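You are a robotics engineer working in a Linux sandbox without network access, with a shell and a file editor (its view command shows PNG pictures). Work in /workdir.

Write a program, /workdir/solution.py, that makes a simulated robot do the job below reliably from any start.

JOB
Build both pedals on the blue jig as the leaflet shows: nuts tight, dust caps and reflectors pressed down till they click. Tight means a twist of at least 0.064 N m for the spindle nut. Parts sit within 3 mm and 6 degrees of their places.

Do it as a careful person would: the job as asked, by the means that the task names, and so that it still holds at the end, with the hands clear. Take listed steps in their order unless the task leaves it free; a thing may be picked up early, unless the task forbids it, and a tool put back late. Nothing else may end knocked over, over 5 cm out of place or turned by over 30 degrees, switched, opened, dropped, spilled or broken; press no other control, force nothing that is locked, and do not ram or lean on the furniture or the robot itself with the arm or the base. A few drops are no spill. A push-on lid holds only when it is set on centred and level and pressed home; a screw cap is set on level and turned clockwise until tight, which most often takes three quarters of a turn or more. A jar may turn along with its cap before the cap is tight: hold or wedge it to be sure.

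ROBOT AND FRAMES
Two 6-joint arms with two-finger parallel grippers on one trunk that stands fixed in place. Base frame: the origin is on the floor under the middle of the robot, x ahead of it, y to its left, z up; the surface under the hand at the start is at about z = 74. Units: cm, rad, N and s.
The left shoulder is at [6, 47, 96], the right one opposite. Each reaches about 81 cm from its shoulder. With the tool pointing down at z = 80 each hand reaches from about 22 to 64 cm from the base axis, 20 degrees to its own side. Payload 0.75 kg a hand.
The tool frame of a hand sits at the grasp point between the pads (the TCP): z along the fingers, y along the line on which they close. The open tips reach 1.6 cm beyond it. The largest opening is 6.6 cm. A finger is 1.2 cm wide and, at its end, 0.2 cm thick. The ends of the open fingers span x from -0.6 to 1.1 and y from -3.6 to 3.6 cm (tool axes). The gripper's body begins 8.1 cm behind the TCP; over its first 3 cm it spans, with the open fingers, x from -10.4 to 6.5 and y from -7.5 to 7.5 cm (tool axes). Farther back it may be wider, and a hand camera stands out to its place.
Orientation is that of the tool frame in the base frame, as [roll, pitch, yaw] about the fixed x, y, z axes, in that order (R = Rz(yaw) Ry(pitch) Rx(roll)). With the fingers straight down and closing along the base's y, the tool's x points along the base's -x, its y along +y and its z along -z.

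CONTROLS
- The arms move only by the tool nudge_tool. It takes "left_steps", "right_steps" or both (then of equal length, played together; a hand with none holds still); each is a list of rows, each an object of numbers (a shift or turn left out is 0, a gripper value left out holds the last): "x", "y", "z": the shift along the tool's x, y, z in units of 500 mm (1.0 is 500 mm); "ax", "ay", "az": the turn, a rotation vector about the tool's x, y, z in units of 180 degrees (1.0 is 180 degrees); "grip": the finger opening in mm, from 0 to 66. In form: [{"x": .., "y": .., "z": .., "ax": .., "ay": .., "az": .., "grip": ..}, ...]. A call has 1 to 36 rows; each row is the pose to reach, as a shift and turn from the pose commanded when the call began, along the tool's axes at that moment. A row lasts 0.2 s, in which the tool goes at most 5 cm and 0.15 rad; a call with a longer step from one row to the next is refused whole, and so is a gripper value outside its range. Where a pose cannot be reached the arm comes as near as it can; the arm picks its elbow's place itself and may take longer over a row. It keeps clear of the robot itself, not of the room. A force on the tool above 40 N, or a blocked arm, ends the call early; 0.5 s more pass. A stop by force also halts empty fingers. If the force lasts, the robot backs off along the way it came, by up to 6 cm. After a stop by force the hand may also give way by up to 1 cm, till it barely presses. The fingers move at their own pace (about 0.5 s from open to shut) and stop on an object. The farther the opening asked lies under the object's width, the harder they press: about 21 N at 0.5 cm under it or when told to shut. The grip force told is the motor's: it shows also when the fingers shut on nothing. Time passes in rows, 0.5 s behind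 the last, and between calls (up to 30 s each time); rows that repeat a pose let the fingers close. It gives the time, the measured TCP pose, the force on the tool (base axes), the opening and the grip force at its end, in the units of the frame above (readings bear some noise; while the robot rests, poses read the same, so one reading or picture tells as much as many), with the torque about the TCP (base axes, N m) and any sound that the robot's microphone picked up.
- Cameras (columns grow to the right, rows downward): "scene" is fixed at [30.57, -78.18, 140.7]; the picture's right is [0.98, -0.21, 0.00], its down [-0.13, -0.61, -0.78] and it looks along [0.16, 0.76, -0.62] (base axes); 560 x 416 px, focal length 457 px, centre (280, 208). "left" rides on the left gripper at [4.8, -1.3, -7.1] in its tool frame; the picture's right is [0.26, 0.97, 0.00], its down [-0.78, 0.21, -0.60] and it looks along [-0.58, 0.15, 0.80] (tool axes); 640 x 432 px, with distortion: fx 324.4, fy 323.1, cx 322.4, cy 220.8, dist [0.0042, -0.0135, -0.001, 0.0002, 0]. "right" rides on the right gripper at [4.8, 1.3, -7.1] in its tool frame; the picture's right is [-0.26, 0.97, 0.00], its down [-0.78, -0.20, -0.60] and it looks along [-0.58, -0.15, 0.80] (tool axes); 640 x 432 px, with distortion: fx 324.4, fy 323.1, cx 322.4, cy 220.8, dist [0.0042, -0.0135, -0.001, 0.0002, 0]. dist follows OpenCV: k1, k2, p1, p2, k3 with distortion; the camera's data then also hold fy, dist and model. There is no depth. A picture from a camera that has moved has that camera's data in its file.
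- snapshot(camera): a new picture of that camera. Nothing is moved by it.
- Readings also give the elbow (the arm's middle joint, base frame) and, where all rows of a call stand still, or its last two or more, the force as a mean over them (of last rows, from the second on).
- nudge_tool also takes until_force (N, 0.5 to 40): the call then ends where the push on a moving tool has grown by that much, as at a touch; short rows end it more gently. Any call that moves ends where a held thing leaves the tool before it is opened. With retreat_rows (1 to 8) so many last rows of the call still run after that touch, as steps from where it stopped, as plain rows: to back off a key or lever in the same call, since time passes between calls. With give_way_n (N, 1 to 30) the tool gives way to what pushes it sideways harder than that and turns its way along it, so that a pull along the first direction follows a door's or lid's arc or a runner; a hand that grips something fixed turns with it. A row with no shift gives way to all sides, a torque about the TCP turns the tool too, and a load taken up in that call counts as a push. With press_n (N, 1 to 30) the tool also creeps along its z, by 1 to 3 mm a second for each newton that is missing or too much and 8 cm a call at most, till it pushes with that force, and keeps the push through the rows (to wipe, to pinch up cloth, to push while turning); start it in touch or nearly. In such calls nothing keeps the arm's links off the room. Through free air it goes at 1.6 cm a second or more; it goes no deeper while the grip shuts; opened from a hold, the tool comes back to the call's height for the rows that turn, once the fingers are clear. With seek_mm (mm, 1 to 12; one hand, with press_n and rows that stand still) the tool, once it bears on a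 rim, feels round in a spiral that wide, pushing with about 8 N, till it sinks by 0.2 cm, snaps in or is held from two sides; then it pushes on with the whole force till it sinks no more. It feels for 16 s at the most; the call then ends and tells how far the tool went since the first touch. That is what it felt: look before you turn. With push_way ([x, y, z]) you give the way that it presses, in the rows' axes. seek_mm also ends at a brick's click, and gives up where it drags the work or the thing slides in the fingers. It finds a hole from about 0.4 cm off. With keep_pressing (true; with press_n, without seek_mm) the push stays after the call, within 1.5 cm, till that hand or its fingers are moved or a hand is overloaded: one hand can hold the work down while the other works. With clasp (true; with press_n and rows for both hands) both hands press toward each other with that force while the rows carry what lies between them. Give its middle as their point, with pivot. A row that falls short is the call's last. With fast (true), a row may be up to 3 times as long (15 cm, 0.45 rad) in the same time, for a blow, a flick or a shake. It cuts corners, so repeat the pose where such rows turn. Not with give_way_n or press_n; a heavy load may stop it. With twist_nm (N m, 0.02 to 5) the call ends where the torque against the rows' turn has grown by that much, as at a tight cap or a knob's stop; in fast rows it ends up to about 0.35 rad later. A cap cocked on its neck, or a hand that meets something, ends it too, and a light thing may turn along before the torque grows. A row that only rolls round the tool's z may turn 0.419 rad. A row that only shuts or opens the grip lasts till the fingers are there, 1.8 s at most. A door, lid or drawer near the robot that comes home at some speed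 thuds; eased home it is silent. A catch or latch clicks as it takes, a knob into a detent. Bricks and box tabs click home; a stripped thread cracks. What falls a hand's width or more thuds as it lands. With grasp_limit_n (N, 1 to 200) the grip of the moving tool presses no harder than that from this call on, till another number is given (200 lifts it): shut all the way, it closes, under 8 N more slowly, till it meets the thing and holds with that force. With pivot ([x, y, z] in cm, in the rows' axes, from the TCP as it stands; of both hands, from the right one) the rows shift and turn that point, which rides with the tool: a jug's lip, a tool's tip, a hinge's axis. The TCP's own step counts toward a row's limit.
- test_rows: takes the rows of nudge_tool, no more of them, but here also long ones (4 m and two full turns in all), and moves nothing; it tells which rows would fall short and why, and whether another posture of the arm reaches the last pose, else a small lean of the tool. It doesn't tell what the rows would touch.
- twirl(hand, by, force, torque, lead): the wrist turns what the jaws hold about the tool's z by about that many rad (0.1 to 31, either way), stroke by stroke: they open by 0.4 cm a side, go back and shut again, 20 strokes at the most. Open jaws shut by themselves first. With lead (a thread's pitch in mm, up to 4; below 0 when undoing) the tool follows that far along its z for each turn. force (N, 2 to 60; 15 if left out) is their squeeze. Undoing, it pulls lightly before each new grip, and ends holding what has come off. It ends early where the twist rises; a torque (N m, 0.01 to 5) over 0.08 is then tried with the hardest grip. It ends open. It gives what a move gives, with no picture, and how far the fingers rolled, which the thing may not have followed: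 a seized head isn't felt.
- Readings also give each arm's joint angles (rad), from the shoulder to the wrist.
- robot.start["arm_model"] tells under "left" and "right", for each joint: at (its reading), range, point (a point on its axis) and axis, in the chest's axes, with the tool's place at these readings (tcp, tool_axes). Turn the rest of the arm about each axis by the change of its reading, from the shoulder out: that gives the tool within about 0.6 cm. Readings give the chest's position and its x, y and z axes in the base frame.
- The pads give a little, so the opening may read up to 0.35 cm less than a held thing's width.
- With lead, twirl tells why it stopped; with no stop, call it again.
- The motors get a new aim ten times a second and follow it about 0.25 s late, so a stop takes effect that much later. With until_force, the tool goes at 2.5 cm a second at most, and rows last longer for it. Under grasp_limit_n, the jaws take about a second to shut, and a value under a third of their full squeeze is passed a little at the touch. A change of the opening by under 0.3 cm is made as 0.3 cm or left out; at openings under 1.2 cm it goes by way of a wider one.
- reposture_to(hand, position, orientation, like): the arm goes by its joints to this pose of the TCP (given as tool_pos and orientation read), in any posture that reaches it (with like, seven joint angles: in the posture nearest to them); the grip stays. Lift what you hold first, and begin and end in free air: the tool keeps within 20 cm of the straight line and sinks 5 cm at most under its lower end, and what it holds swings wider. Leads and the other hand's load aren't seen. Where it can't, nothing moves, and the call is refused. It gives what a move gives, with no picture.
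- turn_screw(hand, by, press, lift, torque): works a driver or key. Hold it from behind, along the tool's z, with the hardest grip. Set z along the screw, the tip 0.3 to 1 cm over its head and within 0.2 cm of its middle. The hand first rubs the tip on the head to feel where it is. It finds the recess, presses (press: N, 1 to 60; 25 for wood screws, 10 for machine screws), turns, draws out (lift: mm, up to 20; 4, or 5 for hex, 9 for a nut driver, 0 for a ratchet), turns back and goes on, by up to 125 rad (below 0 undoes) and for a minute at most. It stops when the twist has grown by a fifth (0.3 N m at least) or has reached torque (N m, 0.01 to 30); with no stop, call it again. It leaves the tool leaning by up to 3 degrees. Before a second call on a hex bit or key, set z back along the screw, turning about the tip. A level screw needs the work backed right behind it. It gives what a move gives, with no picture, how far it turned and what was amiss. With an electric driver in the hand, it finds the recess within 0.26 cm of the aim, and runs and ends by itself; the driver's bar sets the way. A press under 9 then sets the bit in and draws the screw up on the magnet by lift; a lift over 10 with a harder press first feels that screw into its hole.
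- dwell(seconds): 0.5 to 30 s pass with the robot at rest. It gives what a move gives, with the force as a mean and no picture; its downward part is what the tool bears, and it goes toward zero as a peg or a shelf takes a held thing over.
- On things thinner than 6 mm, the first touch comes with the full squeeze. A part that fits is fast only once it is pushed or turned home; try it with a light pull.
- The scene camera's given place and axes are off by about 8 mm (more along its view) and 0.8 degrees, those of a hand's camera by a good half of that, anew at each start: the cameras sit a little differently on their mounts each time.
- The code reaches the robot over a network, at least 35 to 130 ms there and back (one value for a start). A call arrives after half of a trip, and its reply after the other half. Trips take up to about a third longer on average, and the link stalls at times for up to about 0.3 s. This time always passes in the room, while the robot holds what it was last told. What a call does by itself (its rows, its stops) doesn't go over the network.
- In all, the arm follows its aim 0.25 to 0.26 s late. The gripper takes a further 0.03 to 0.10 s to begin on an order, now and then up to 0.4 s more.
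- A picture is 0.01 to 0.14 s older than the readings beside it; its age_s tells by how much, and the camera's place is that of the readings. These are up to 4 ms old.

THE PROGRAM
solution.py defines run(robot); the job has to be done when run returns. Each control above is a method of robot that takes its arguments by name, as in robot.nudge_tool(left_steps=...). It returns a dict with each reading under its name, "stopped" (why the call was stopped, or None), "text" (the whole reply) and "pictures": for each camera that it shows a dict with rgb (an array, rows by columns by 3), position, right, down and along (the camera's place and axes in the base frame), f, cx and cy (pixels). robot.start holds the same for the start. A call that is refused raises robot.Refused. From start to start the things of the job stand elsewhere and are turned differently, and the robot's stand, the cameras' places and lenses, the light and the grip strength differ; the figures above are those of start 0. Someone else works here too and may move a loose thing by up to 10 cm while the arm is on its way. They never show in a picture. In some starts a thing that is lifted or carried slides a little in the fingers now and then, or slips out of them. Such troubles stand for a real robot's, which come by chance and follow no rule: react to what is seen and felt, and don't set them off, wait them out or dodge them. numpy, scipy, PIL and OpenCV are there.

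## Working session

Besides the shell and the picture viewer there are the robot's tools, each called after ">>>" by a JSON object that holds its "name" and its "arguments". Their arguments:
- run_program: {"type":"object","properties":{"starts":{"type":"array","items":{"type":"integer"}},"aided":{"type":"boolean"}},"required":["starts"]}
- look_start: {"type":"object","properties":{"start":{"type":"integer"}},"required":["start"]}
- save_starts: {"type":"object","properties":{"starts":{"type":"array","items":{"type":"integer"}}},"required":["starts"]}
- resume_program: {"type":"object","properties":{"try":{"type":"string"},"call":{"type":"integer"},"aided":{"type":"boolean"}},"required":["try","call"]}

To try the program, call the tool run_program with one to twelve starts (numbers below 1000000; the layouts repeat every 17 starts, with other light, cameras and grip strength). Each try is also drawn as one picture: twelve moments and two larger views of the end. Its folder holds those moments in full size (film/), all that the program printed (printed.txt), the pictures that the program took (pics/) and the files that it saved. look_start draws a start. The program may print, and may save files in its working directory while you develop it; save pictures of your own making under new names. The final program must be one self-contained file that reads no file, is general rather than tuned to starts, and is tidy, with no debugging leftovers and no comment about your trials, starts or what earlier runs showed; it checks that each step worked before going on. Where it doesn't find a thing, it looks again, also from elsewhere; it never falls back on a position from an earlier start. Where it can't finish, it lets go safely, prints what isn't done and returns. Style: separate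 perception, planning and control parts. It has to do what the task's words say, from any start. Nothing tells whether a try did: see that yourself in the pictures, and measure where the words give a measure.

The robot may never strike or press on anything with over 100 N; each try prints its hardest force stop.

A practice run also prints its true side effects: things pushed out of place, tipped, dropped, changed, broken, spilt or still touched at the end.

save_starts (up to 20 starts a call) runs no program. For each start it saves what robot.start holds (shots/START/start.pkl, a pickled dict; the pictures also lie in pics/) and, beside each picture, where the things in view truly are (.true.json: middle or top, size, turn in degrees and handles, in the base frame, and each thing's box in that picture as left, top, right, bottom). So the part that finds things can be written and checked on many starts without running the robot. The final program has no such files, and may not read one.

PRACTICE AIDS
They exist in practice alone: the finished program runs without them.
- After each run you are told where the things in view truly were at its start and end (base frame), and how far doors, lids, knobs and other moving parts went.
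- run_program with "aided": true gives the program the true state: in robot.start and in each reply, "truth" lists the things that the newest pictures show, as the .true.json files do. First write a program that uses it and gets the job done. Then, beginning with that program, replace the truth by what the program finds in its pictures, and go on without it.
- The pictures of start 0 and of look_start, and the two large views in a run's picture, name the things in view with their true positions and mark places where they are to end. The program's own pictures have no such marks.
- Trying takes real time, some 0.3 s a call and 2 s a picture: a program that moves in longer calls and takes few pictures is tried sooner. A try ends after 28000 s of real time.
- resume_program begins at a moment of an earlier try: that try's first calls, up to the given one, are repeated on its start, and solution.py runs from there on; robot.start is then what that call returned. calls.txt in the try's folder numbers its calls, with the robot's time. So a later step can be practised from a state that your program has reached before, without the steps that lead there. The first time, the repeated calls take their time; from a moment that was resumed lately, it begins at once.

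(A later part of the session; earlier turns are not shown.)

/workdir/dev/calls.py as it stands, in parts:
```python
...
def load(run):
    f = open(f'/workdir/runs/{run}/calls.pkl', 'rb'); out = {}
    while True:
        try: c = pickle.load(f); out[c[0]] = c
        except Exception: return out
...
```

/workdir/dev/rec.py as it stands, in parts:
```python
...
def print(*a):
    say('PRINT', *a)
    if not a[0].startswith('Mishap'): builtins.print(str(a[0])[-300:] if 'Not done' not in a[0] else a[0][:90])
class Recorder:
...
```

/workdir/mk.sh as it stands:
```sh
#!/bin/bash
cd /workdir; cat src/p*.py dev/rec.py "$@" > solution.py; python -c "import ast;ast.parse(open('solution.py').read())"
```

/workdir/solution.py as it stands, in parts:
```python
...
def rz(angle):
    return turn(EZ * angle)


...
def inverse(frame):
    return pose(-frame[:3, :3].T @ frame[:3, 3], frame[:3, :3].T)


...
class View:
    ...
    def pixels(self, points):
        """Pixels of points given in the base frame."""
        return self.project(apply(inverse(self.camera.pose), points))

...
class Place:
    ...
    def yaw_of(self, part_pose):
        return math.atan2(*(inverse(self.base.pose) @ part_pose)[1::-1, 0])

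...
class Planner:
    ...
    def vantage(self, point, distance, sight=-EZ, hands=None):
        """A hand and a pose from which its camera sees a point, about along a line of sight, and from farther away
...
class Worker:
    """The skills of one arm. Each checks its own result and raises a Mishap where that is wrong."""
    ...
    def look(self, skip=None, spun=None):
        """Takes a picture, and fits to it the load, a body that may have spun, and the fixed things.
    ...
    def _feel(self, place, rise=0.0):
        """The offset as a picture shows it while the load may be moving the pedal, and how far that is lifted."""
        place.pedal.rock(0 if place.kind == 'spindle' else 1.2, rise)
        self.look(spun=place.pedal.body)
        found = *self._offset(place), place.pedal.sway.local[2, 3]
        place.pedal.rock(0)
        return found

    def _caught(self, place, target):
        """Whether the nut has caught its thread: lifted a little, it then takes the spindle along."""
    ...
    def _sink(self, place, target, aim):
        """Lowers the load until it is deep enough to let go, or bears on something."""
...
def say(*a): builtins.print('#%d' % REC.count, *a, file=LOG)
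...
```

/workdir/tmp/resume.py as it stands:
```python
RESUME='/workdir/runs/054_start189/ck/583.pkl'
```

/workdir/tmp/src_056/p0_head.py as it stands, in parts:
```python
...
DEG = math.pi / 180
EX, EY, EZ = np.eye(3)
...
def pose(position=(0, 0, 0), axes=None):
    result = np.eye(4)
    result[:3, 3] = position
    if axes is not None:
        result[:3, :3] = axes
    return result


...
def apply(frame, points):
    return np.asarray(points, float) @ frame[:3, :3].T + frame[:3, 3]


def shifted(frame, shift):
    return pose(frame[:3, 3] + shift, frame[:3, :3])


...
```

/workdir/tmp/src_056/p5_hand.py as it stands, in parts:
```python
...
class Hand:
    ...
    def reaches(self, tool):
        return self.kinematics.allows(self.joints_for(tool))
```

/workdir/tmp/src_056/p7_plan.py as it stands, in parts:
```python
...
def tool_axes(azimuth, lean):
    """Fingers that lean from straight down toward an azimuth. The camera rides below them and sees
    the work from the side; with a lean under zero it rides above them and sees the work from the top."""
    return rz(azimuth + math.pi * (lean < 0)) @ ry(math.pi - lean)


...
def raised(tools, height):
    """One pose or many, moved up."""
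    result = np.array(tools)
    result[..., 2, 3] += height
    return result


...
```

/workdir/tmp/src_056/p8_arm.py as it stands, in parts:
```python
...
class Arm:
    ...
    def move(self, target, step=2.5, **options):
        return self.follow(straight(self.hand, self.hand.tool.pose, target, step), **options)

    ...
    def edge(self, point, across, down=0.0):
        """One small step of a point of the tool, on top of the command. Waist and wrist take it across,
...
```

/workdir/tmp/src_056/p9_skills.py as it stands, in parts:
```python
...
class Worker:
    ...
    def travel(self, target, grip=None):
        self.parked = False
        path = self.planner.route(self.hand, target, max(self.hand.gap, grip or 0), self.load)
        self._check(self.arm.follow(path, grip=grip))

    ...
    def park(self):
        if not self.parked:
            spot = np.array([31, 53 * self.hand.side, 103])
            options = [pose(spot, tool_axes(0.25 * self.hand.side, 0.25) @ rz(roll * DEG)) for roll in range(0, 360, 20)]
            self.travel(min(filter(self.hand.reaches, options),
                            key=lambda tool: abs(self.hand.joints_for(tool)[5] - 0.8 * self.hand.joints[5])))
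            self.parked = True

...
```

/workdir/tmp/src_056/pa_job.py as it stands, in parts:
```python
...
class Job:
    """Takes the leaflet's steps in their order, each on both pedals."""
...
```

```bash
cd /workdir; grep -h "plan .* final pt \[0.  0.  0.3\]" runs/056_start*/log.txt | grep "at \[5[23].* 88" | sed 's/.*plan//; s/final.*->//' | sort | uniq | awk '{print $2,$4,$6,$9,$10}' | sort | uniq | tr '\n' ';' | cut -c1-900; echo
cat > dev/desc.py <<'EOF'
def run(robot):
    global REC
    REC = Recorder(robot); job = Job(REC); rng = np.random.default_rng(int(robot.start['left_tool_pos'][0] * 100)); out = []
    point = np.array([0.1, 0, 1.5])
    for hand, w in job.workers.items():
        w.partner.park(); w.parked = False
        for trial in range(5):
            while True:
                spot = np.array([54, hand.side * rng.uniform(-4, 14), 92.0]); axes = tool_axes(-hand.side * rng.uniform(0, 35) * DEG, -33 * DEG)
                if hand.reaches(pose(spot - axes @ point, axes)): break
            target = lambda h, lead=0: pose(spot + h * EZ + lead - axes @ point, axes)
            off = lambda: apply(hand.tool.pose, point) - spot
            for method in METHODS:
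                far = raised(shifted(target(6), [-4, 6 * hand.side, 0]), 0)
                w.travel(far, 1.2) if trial == 0 and method is METHODS[0] else w.arm.move(far, 4)
                w.arm.move(target(1.6)); w.arm.move(target(0.9), 0.6)
                n = REC.count; trace = method(w, target, off, point)
                out.append((hand.name, method.__name__, REC.count - n, np.array(trace)))
    pickle.dump(out, open('desc.pkl', 'wb'))
def m0(w, target, off, point):
    w.arm.move(target(0.4), 0.6, free=False, rest=0); t = [off()]
    w.arm.move(target(-0.1, -0.7 * off() * [1, 1, 0]), 0.3, free=False, rest=0)
    return t + [off()]
def m1(w, target, off, point):
    t = [off()]
    for _ in range(16):
        e = t[-1]
        if e[2] < -0.1: break
        aligned = np.hypot(*e[:2]) < 0.07 + 0.6 * max(e[2] - 0.2, 0)
        w.arm.edge(point, -0.7 * e[:2], aligned * 0.15); t.append(off())
    return t
def m2(w, target, off, point):
    t = [off()]
    for _ in range(16):
        e = t[-1]
        if e[2] < -0.1: break
        w.arm.edge(point, -0.6 * e[:2], 0.13); t.append(off())
    return t
METHODS = [m0, m1, m2]
EOF
./mk.sh dev/desc.py
```

```text
left -10 -26 12.7 88.8];left -10 -27 12.8 88.8];left -10 -33 7.9 88.6];left -10 -34 7.6 88.6];left -19 -33 3.7 88.7];left -20 -31 8.3 88.8];left -20 -33 3.7 88.8];left -20 -33 8. 88.7];left -59 -33 3.9 88.8];left -59 -34 3.7 88.7];left -60 -26 8.2 88.9];left -60 -33 3.7 88.7];left -60 -33 4. 88.6];left -60 -33 8.1 88.8];left -60 -33 8.2 88.6];left -60 -33 8.3 88.7];left -60 -33 8.3 88.8];left -61 -32 8.2 88.7];left -61 -34 8.4 88.8];left -70 -33 8.7 88.7];right 19 -33 -6.2 88.7];right 19 -33 -6.2 88.8];right 19 -33 -6.2 88.9];right 19 -33 -6.3 88.8];right 19 -33 -6.4 88.7];right 20 -32 -6.2 88.7];right 20 -33 -6.2 88.7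];right 20 -33 -6.2 88.8];right 59 -41 -1.6 88.6];right 60 -33 -6.3 88.7];right 60 -33 -6.4 88.6];right 60 -33 -6.5 88.7];right 60 -33 -6.6 88.7];right 60 -33 -6.7 88.7];right 60 -40 -1.6 88.6];right 61 -33 -6.3 88.7];
```

>>> {"name": "run_program", "arguments": {"starts": [0,1]}}

```text
start 0: the program ran to its end; ended at 297 s after 273 calls; force stops 0; side effects: none; picture: runs/057_start0/film.png
truly, at the start (base frame, cm): pedal spindle middle [50.8, 17.9, 81.7], turned -96.0 degrees; dust seal middle [35.7, 19.4, 76.4], turned -96.0 degrees; inner bearing middle [36.3, 25.1, 76.5], turned -96.0 degrees; pedal body middle [55.4, 38.2, 79.8], turned -166.0 degrees; outer bearing middle [36.8, 30.9, 76.5], turned -96.0 degrees; spindle washer middle [37.4, 36.7, 76.4], turned -96.0 degrees; pedal spindle middle [64.0, -16.2, 81.7], turned -88.0 degrees; dust seal middle [48.8, -16.8, 76.4], turned -88.0 degrees; inner bearing middle [49.0, -22.6, 76.5], turned -88.0 degrees; pedal body middle [43.6, -5.1, 78.4], turned 61.0 degrees; outer bearing middle [49.2, -28.4, 76.5], turned -88.0 degrees; spindle washer middle [49.4, -34.2, 76.4], turned -88.0 degrees; spindle nut middle [42.9, 18.7, 76.6], turned -96.0 degrees; dust cap middle [45.2, 44.1, 75.0], turned 4.0 degrees; pedal reflector middle [44.0, 30.4, 78.5], turned -96.0 degrees; pedal reflector middle [44.6, 36.2, 78.5], turned -96.0 degrees
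truly, at the end (base frame, cm): pedal spindle middle [50.8, 17.9, 81.7], turned -96.0 degrees; dust seal middle [35.7, 19.4, 76.4], turned -96.0 degrees; inner bearing middle [36.3, 25.1, 76.5], turned -96.0 degrees; pedal body middle [55.4, 38.2, 79.8], turned -166.0 degrees; outer bearing middle [36.8, 30.9, 76.5], turned -96.0 degrees; spindle washer middle [37.4, 36.7, 76.4], turned -96.0 degrees; pedal spindle middle [64.0, -16.2, 81.7], turned -88.0 degrees; dust seal middle [48.8, -16.8, 76.4], turned -88.0 degrees; inner bearing middle [49.0, -22.6, 76.5], turned -88.0 degrees; pedal body middle [43.6, -5.1, 78.4], turned 61.0 degrees; outer bearing middle [49.2, -28.4, 76.5], turned -88.0 degrees; spindle washer middle [49.4, -34.2, 76.4], turned -88.0 degrees; spindle nut middle [42.9, 18.7, 76.6], turned -96.0 degrees; dust cap middle [45.2, 44.1, 75.0], turned 4.0 degrees; pedal reflector middle [44.0, 30.4, 78.5], turned -96.0 degrees; pedal reflector middle [44.6, 36.2, 78.5], turned -96.0 degrees

start 1: the program ran to its end; ended at 327 s after 301 calls; force stops 0; side effects: none; picture: runs/057_start1/film.png
truly, at the start (base frame, cm): pedal spindle middle [68.1, 23.3, 81.7], turned -74.0 degrees; dust seal middle [53.5, 19.2, 76.4], turned -74.0 degrees; inner bearing middle [51.9, 24.8, 76.5], turned -74.0 degrees; pedal body middle [38.6, 30.1, 78.4], turned -2.0 degrees; outer bearing middle [50.4, 30.4, 76.5], turned -74.0 degrees; pedal spindle middle [63.8, -21.8, 81.7], turned -93.0 degrees; dust seal middle [48.6, -20.9, 76.4], turned -93.0 degrees; inner bearing middle [48.3, -26.7, 76.5], turned -93.0 degrees; pedal body middle [38.2, -9.6, 78.4], turned -80.0 degrees; outer bearing middle [47.9, -32.5, 76.5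], turned -93.0 degrees; spindle washer middle [47.6, -38.3, 76.4], turned -93.0 degrees; spindle nut middle [60.4, 21.2, 76.6], turned -74.0 degrees; dust cap middle [45.0, 5.4, 75.0], turned 13.0 degrees; pedal reflector middle [57.2, 32.5, 78.5], turned -74.0 degrees; pedal reflector middle [55.7, 38.1, 78.5], turned -74.0 degrees; spindle nut middle [55.8, -21.3, 76.6], turned -93.0 degrees
truly, at the end (base frame, cm): pedal spindle middle [68.1, 23.3, 81.7], turned -74.0 degrees; dust seal middle [53.5, 19.2, 76.4], turned -74.0 degrees; inner bearing middle [51.9, 24.8, 76.5], turned -74.0 degrees; pedal body middle [38.6, 30.1, 78.4], turned -2.0 degrees; outer bearing middle [50.4, 30.4, 76.5], turned -74.0 degrees; pedal spindle middle [63.8, -21.8, 81.7], turned -93.0 degrees; dust seal middle [48.6, -20.9, 76.4], turned -93.0 degrees; inner bearing middle [48.3, -26.7, 76.5], turned -93.0 degrees; pedal body middle [38.2, -9.6, 78.4], turned -80.0 degrees; outer bearing middle [47.9, -32.5, 76.5], turned -93.0 degrees; spindle washer middle [47.6, -38.3, 76.4], turned -93.0 degrees; spindle nut middle [60.4, 21.2, 76.6], turned -74.0 degrees; dust cap middle [45.0, 5.4, 75.0], turned 13.0 degrees; pedal reflector middle [57.2, 32.5, 78.5], turned -74.0 degrees; pedal reflector middle [55.7, 38.1, 78.5], turned -74.0 degrees; spindle nut middle [55.8, -21.3, 76.6], turned -93.0 degrees
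```

```bash
cd /workdir; cat > dev/descan.py <<'EOF'
import pickle, glob, sys, numpy as np, collections
np.set_printoptions(suppress=True, precision=1, linewidth=200)
R = collections.defaultdict(list)
for f in sorted(glob.glob(f'/workdir/runs/{sys.argv[1]}_start*/desc.pkl')):
    for hand, m, n, t in pickle.load(open(f, 'rb')):
        if m == 'm0': e = t[-1]
        else:
            k = np.argmax(t[:, 2] < 0) if (t[:, 2] < 0).any() else len(t) - 1
            s = np.clip(t[k - 1, 2] / (t[k - 1, 2] - t[k, 2] + 1e-9), 0, 1); e = t[k - 1] + s * (t[k] - t[k - 1])
        R[m].append((10 * np.hypot(*e[:2]), n))
        if m in sys.argv[2:]: print(hand[0], ' '.join('%+.1f,%+.1f@%.1f' % tuple(10 * x) for x in t))
for m, a in R.items():
    a = np.array(a); print(m, np.sort(a[:, 0]), 'calls %.1f' % a[:, 1].mean())
EOF
python dev/descan.py 057 m1
```

```text
l +1.8,-0.8@13.3 +1.3,+0.0@10.4 -0.6,-0.3@7.6 -0.9,+0.2@7.0 -0.8,-0.2@6.3 -0.8,-0.5@5.3 -0.8,-0.7@3.9 -0.5,-1.0@2.7 -0.7,-1.4@1.1 -0.9,-0.9@-1.4
l +0.2,-0.6@8.0 +0.3,-0.5@7.9 +0.2,-0.2@5.9 +0.0,+0.2@4.6 +0.1,+0.2@4.3 +0.3,+0.5@1.5 +0.9,-0.5@1.3 +0.6,-0.1@-0.5 -0.5,+0.8@-5.1
l +0.2,-1.7@10.3 -0.5,-0.3@1.3 +0.6,+0.2@-3.1
l +0.6,+1.0@6.1 +0.2,+0.7@6.3 +0.0,+0.1@5.6 -0.1,-0.9@5.6 -0.9,-0.4@2.4 -0.9,-0.3@2.6 -0.6,-0.6@3.0 -0.3,-1.0@3.6 -1.1,-0.5@-3.1
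l +0.5,-1.0@7.7 -0.4,-0.4@6.4 -0.4,-0.5@6.6 -0.4,-0.6@6.0 -0.9,-0.5@1.6 -0.9,-0.5@1.8 -0.9,-0.4@2.0 -0.8,-0.3@2.3 +0.5,+1.1@2.8 +0.8,+1.0@3.4 +1.9,+0.6@3.0 +0.7,+1.6@-2.4
r -0.0,+3.4@14.7 +0.9,+1.6@11.3 +1.6,+0.1@10.3 +0.6,-1.4@7.6 +0.4,-2.0@7.1 -0.8,-1.1@5.6 +0.3,+0.6@3.6 -0.5,+0.1@1.1 -0.6,-0.2@-0.4 -0.5,-0.2@-0.5 -0.2,+0.4@-0.7 -0.2,+0.7@-2.9
r -0.2,+2.8@12.1 +0.4,+0.7@9.5 +0.1,+0.2@7.8 +0.1,+0.2@7.5 +0.2,+0.1@6.6 +0.1,-0.1@4.6 -0.1,-0.3@2.8 -0.0,-0.2@2.6 -0.4,-0.6@-0.9 -0.3,-0.5@-0.9 -0.2,-0.4@-5.3
r -0.2,+3.0@12.1 -0.9,+1.2@7.0 -0.1,-0.5@6.5 +0.2,-1.0@4.1 +0.5,-0.7@2.8 +0.8,-0.2@1.7 +0.9,-0.0@1.5 +0.6,-0.5@-0.2 +0.4,-0.4@-0.5 +0.2,-0.6@-1.5
r +0.3,+2.2@12.7 -0.8,+1.4@8.6 -0.8,+0.7@5.6 -0.9,+1.2@3.1 -0.6,+0.9@2.4 -0.5,+0.9@2.2 +0.1,-0.4@2.0 -0.0,-0.6@0.3 -0.5,-0.9@-2.4
r -0.4,+2.3@9.0 -0.2,+0.2@4.1 -0.5,-0.1@1.9 -0.7,-0.2@1.7 -0.6,-0.2@1.5 -0.3,+0.1@1.6 -0.1,+0.3@1.3 +0.4,-0.4@-1.2
l +1.6,-2.0@13.9 +0.5,-1.2@11.5 -0.8,+0.1@8.4 -1.4,+1.0@5.8 +0.5,-0.6@5.1 -0.4,-0.7@4.2 -0.4,-0.7@4.0 -0.3,-1.1@3.9 -0.2,-0.1@0.5 -0.2,+0.1@-0.3 +0.2,+0.5@-2.0
l +1.2,-0.1@10.2 +1.0,+0.6@8.5 +0.7,+1.3@6.0 -0.2,+0.3@4.2 -0.4,+0.6@2.6 +0.3,+0.1@1.7 -0.3,-1.0@1.6 -0.2,-1.3@1.1 -0.4,-1.1@0.6 -1.3,-0.3@-2.2
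l +1.1,-1.0@15.7 +0.3,-0.2@9.5 +0.0,+0.1@9.5 -0.1,-0.0@9.8 -0.0,-0.5@10.0 -0.7,-0.1@6.4 -0.5,+0.1@4.5 +0.1,-1.1@2.9 -0.6,-0.8@0.1 -0.9,-0.8@-0.3 -0.7,+0.6@-2.5
l -0.6,-1.1@11.9 +0.5,+0.6@9.9 +0.9,-0.2@8.5 +0.2,+0.6@6.0 +0.1,+0.9@3.6 +0.5,+0.5@2.8 +0.5,+0.7@1.9 +0.2,-0.1@0.3 -0.2,-0.4@-1.9
l +0.6,-1.4@10.3 -0.2,-0.6@7.7 -0.5,-0.5@5.3 -1.7,+1.6@0.8 +0.1,+0.3@2.1 +0.8,-0.5@2.6 +1.1,-0.7@2.2 +0.3,+1.5@-0.6 -0.0,+2.7@-1.8
r +0.7,+1.3@16.6 -0.2,+1.5@15.2 -0.5,+1.6@15.0 -1.2,+0.7@12.8 -1.0,+0.7@12.7 -0.1,+0.3@12.9 +0.4,-0.5@11.0 +0.4,-0.5@9.9 +0.4,-0.6@9.7 +0.6,-0.2@9.7 +0.2,-0.7@5.5 +0.2,-0.6@4.5 -0.1,-0.4@4.3 +0.9,+0.6@2.9 +0.5,+0.1@1.2 +0.5,+0.1@1.0 +0.5,+0.1@0.6
r +0.2,+1.5@12.3 -0.3,+0.6@9.5 -0.3,+0.6@8.2 -0.2,+0.5@7.1 -0.1,+1.1@6.5 -0.7,+0.7@3.9 -0.6,+0.7@2.8 -1.1,+0.0@0.5 -1.2,-0.9@-2.5
r +0.8,+1.9@13.9 -0.1,+1.3@7.1 +0.2,+0.0@7.4 -0.3,-0.5@5.6 -0.5,-0.9@3.8 -0.2,+0.1@0.9 +0.1,+1.0@-0.8 +0.5,+0.3@-1.7
r +0.6,-0.3@12.6 +0.4,+0.1@10.3 -0.9,+1.0@6.9 -1.0,+1.0@6.5 -0.8,+1.3@6.4 +0.3,+1.1@4.7 -1.1,-0.2@0.6 -1.1,-0.2@0.3 -0.9,-0.5@0.1 +0.0,-0.3@0.4 +0.4,+0.1@0.4 +1.0,+0.9@0.8 +1.0,+0.3@-0.1 -0.5,-1.0@-1.4
r -0.6,+0.9@12.7 -0.6,+0.7@10.1 -0.7,-0.1@5.3 -0.4,-0.1@1.6 +0.7,-0.0@-2.0
m0 [0.1 0.1 0.2 0.2 0.4 0.5 0.6 0.7 0.7 0.7 1.  1.1 1.3 1.3 1.3 1.3 1.7 1.7 1.9 1.9] calls 2.0
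m1 [0.1 0.2 0.2 0.2 0.2 0.5 0.6 0.6 0.6 0.6 0.8 0.8 1.  1.  1.1 1.1 1.1 1.2 1.4 1.7] calls 8.8
m2 [0.3 0.4 0.4 0.4 0.5 0.5 0.5 0.5 0.6 0.6 0.7 0.8 0.8 1.  1.  1.  1.2 1.4 1.4 1.5] calls 8.7
```

```bash
cd /workdir; cat dev/res.sh; cat > dev/kn.py <<'EOF'
def prepare(job):
    def insert(self, place, goal):
        def target(height, lead=0):
            upright, held = place.pose(height, yaw), self.load.grasp.point
            axes = (upright @ inverse(self.load.local))[:3, :3]
            return pose(apply(upright, held) + lead - axes @ apply(self.load.local, held), axes)
        fit, yaw = place.fit, place.yaw_of(goal)
        self.travel(target(fit.entry + 1.6)); self.look(spun=place.pedal.body)
        top = apply(place.pedal.sway.pose, 12 * EZ)
        for d, s in ((15, [0.7, 1, -0.45]), (18, [0.5, 1, -0.5]), (22, [0.3, 1, -0.6]), (26, [0.3, 1, -0.8])):
            try: self.partner.travel(self.planner.vantage(top, d, np.array(s), [self.partner.hand])[1], 6.6); break
            except Mishap: pass
        def snap(tag):
            v = self.partner.look(spun=place.pedal.body); say('SNAP', tag, v.number, v.pixels(top).round())
        parked = self.partner.parked
        def feel(rise=0):
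            self.partner.parked = True; r = self._feel(place, rise); self.partner.parked = False; return r
        snap('start')
        for k in range(CYCLES):
            want = 0.22 * rz(k * 2.4 + math.pi)[:, 0]
            self.move(target(fit.entry + 0.9, want), 0.6); 
            self.move(target(fit.entry + 0.4, want), 0.6, free=False, rest=0)
            lead = want - 0.7 * (feel()[0] - want)
            self._sink(place, lambda h: target(h, lead), fit.entry + 0.4)
            beside, height, _ = feel(); snap('down%d' % k)
            if height < 12.5: say('ENTERED'); 
            self.partner.parked = True; caught = self._caught(place, lambda h: target(h, lead)); self.partner.parked = False; snap('up%d' % k)
            if caught: break
        raise Halt
    Worker.insert = insert
CYCLES = 8
EOF
dev/res.sh 056_start193 497 dev/kn.py; grep -n "^RESUME" solution.py
```

```text
#!/bin/bash
# res.sh RUN CALL [files]: build a solution that resumes from a checkpoint
d=$(ls -d /workdir/runs/$1* | tail -1); [ -f $d/ck/$2.pkl ] || echo "NO CHECKPOINT"; echo "RESUME='$d/ck/$2.pkl'" > /workdir/tmp/resume.py; shift; shift; /workdir/mk.sh /workdir/tmp/resume.py "$@"
2912:RESUME='/workdir/runs/056_start193/ck/497.pkl'
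```

>>> {"name": "resume_program", "arguments": {"try": "056_start193", "call": 497}}

```text
start 193: the program ran to its end; ended at 854 s after 59 calls; force stops 2, the hardest at 45 N; side effects: none; picture: runs/058_start193/film.png
truly, at the start (base frame, cm): pedal spindle middle [50.3, 19.9, 81.7], turned -97.0 degrees; dust seal middle [35.2, 21.7, 76.4], turned -97.0 degrees; inner bearing middle [36.0, 27.5, 76.5], turned -97.0 degrees; pedal body middle [69.4, 21.3, 78.4], turned 95.0 degrees; outer bearing middle [36.7, 33.2, 76.5], turned -97.0 degrees; spindle washer middle [37.4, 39.0, 76.4], turned -97.0 degrees; pedal spindle middle [52.2, -17.3, 81.7], turned -72.0 degrees; dust seal middle [37.7, -21.9, 76.4], turned -72.0 degrees; inner bearing middle [39.5, -27.5, 76.5], turned -72.0 degrees; pedal body middle [56.8, -23.3, 79.8], turned 32.0 degrees; outer bearing middle [41.2, -33.0, 76.5], turned -72.0 degrees; spindle washer middle [43.0, -38.5, 76.4], turned -72.0 degrees; spindle nut middle [42.4, 20.8, 76.6], turned -97.0 degrees; dust cap middle [45.4, 3.5, 75.0], turned -179.0 degrees; pedal reflector middle [43.8, 32.5, 78.5], turned -97.0 degrees; pedal reflector middle [44.5, 38.3, 78.5], turned -97.0 degrees
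truly, at the end (base frame, cm): 
Not done: the left pedal's nut, the right pedal's nut, the left pedal's cap, the right ped
```

```bash
cd /workdir; grep -E "SNAP|feel|sunk|STOP|ENTERED|MISHAP|Error" runs/058_start193/log.txt | cut -c1-150
```

```text
#519 MISHAP neither hand gets there
#519 MISHAP neither hand gets there
#519 MISHAP neither hand gets there
#519 MISHAP neither hand gets a view there
#519 MISHAP neither hand gets there
#519 MISHAP neither hand gets there
#521 SNAP start 521 [320. 220.]
#524  feel [-3.1  0.6] h 13.16 up 0.02 F [ 0.4 -1.   1.2]
#525  sunk to 12.64 F [-2.6  1.7  5.7]
#526  feel [-3.3   0.82] h 12.59 up 0.02 F [-2.6  1.7  5.7]
#527 SNAP down0 527 [320. 219.]
#529  feel [-1.96 -0.17] h 12.92 up 0.08 F [ 1.  -0.8 -2.4]
#530 SNAP up0 530 [321. 219.]
#533  feel [ 0.94 -1.3 ] h 13.07 up 0.00 F [ 1.6 -1.3  1.7]
#535  sunk to 12.49 F [-1.1  1.5  6.1]
#536  feel [ 0.65 -0.14] h 12.43 up 0.01 F [-1.1  1.5  6.1]
#537 SNAP down1 537 [320. 219.]
#537 ENTERED
#540  feel [0.4  0.08] h 12.51 up 0.44 F [ 0.4 -0.8 -3.4]
#541 SNAP up1 541 [321. 220.]
#543 STOP stopped in row 17 (left hand): the force on the tool passed its limit at 45 N (the readings are from after the stop); the commanded pose is 
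#544 MISHAP the left arm was stopped
#545 STOP stopped in row 4 (left hand): the force on the tool passed its limit at 44 N (the readings are from after the stop); the commanded pose is n
#546 MISHAP the left arm was stopped
```

```bash
cd /workdir; OMP_NUM_THREADS=1 python dev/vs.py 058_start193 5 5 r521:295,190,50,60 r527 r530 r537 r541
```

```text
(no output)
```

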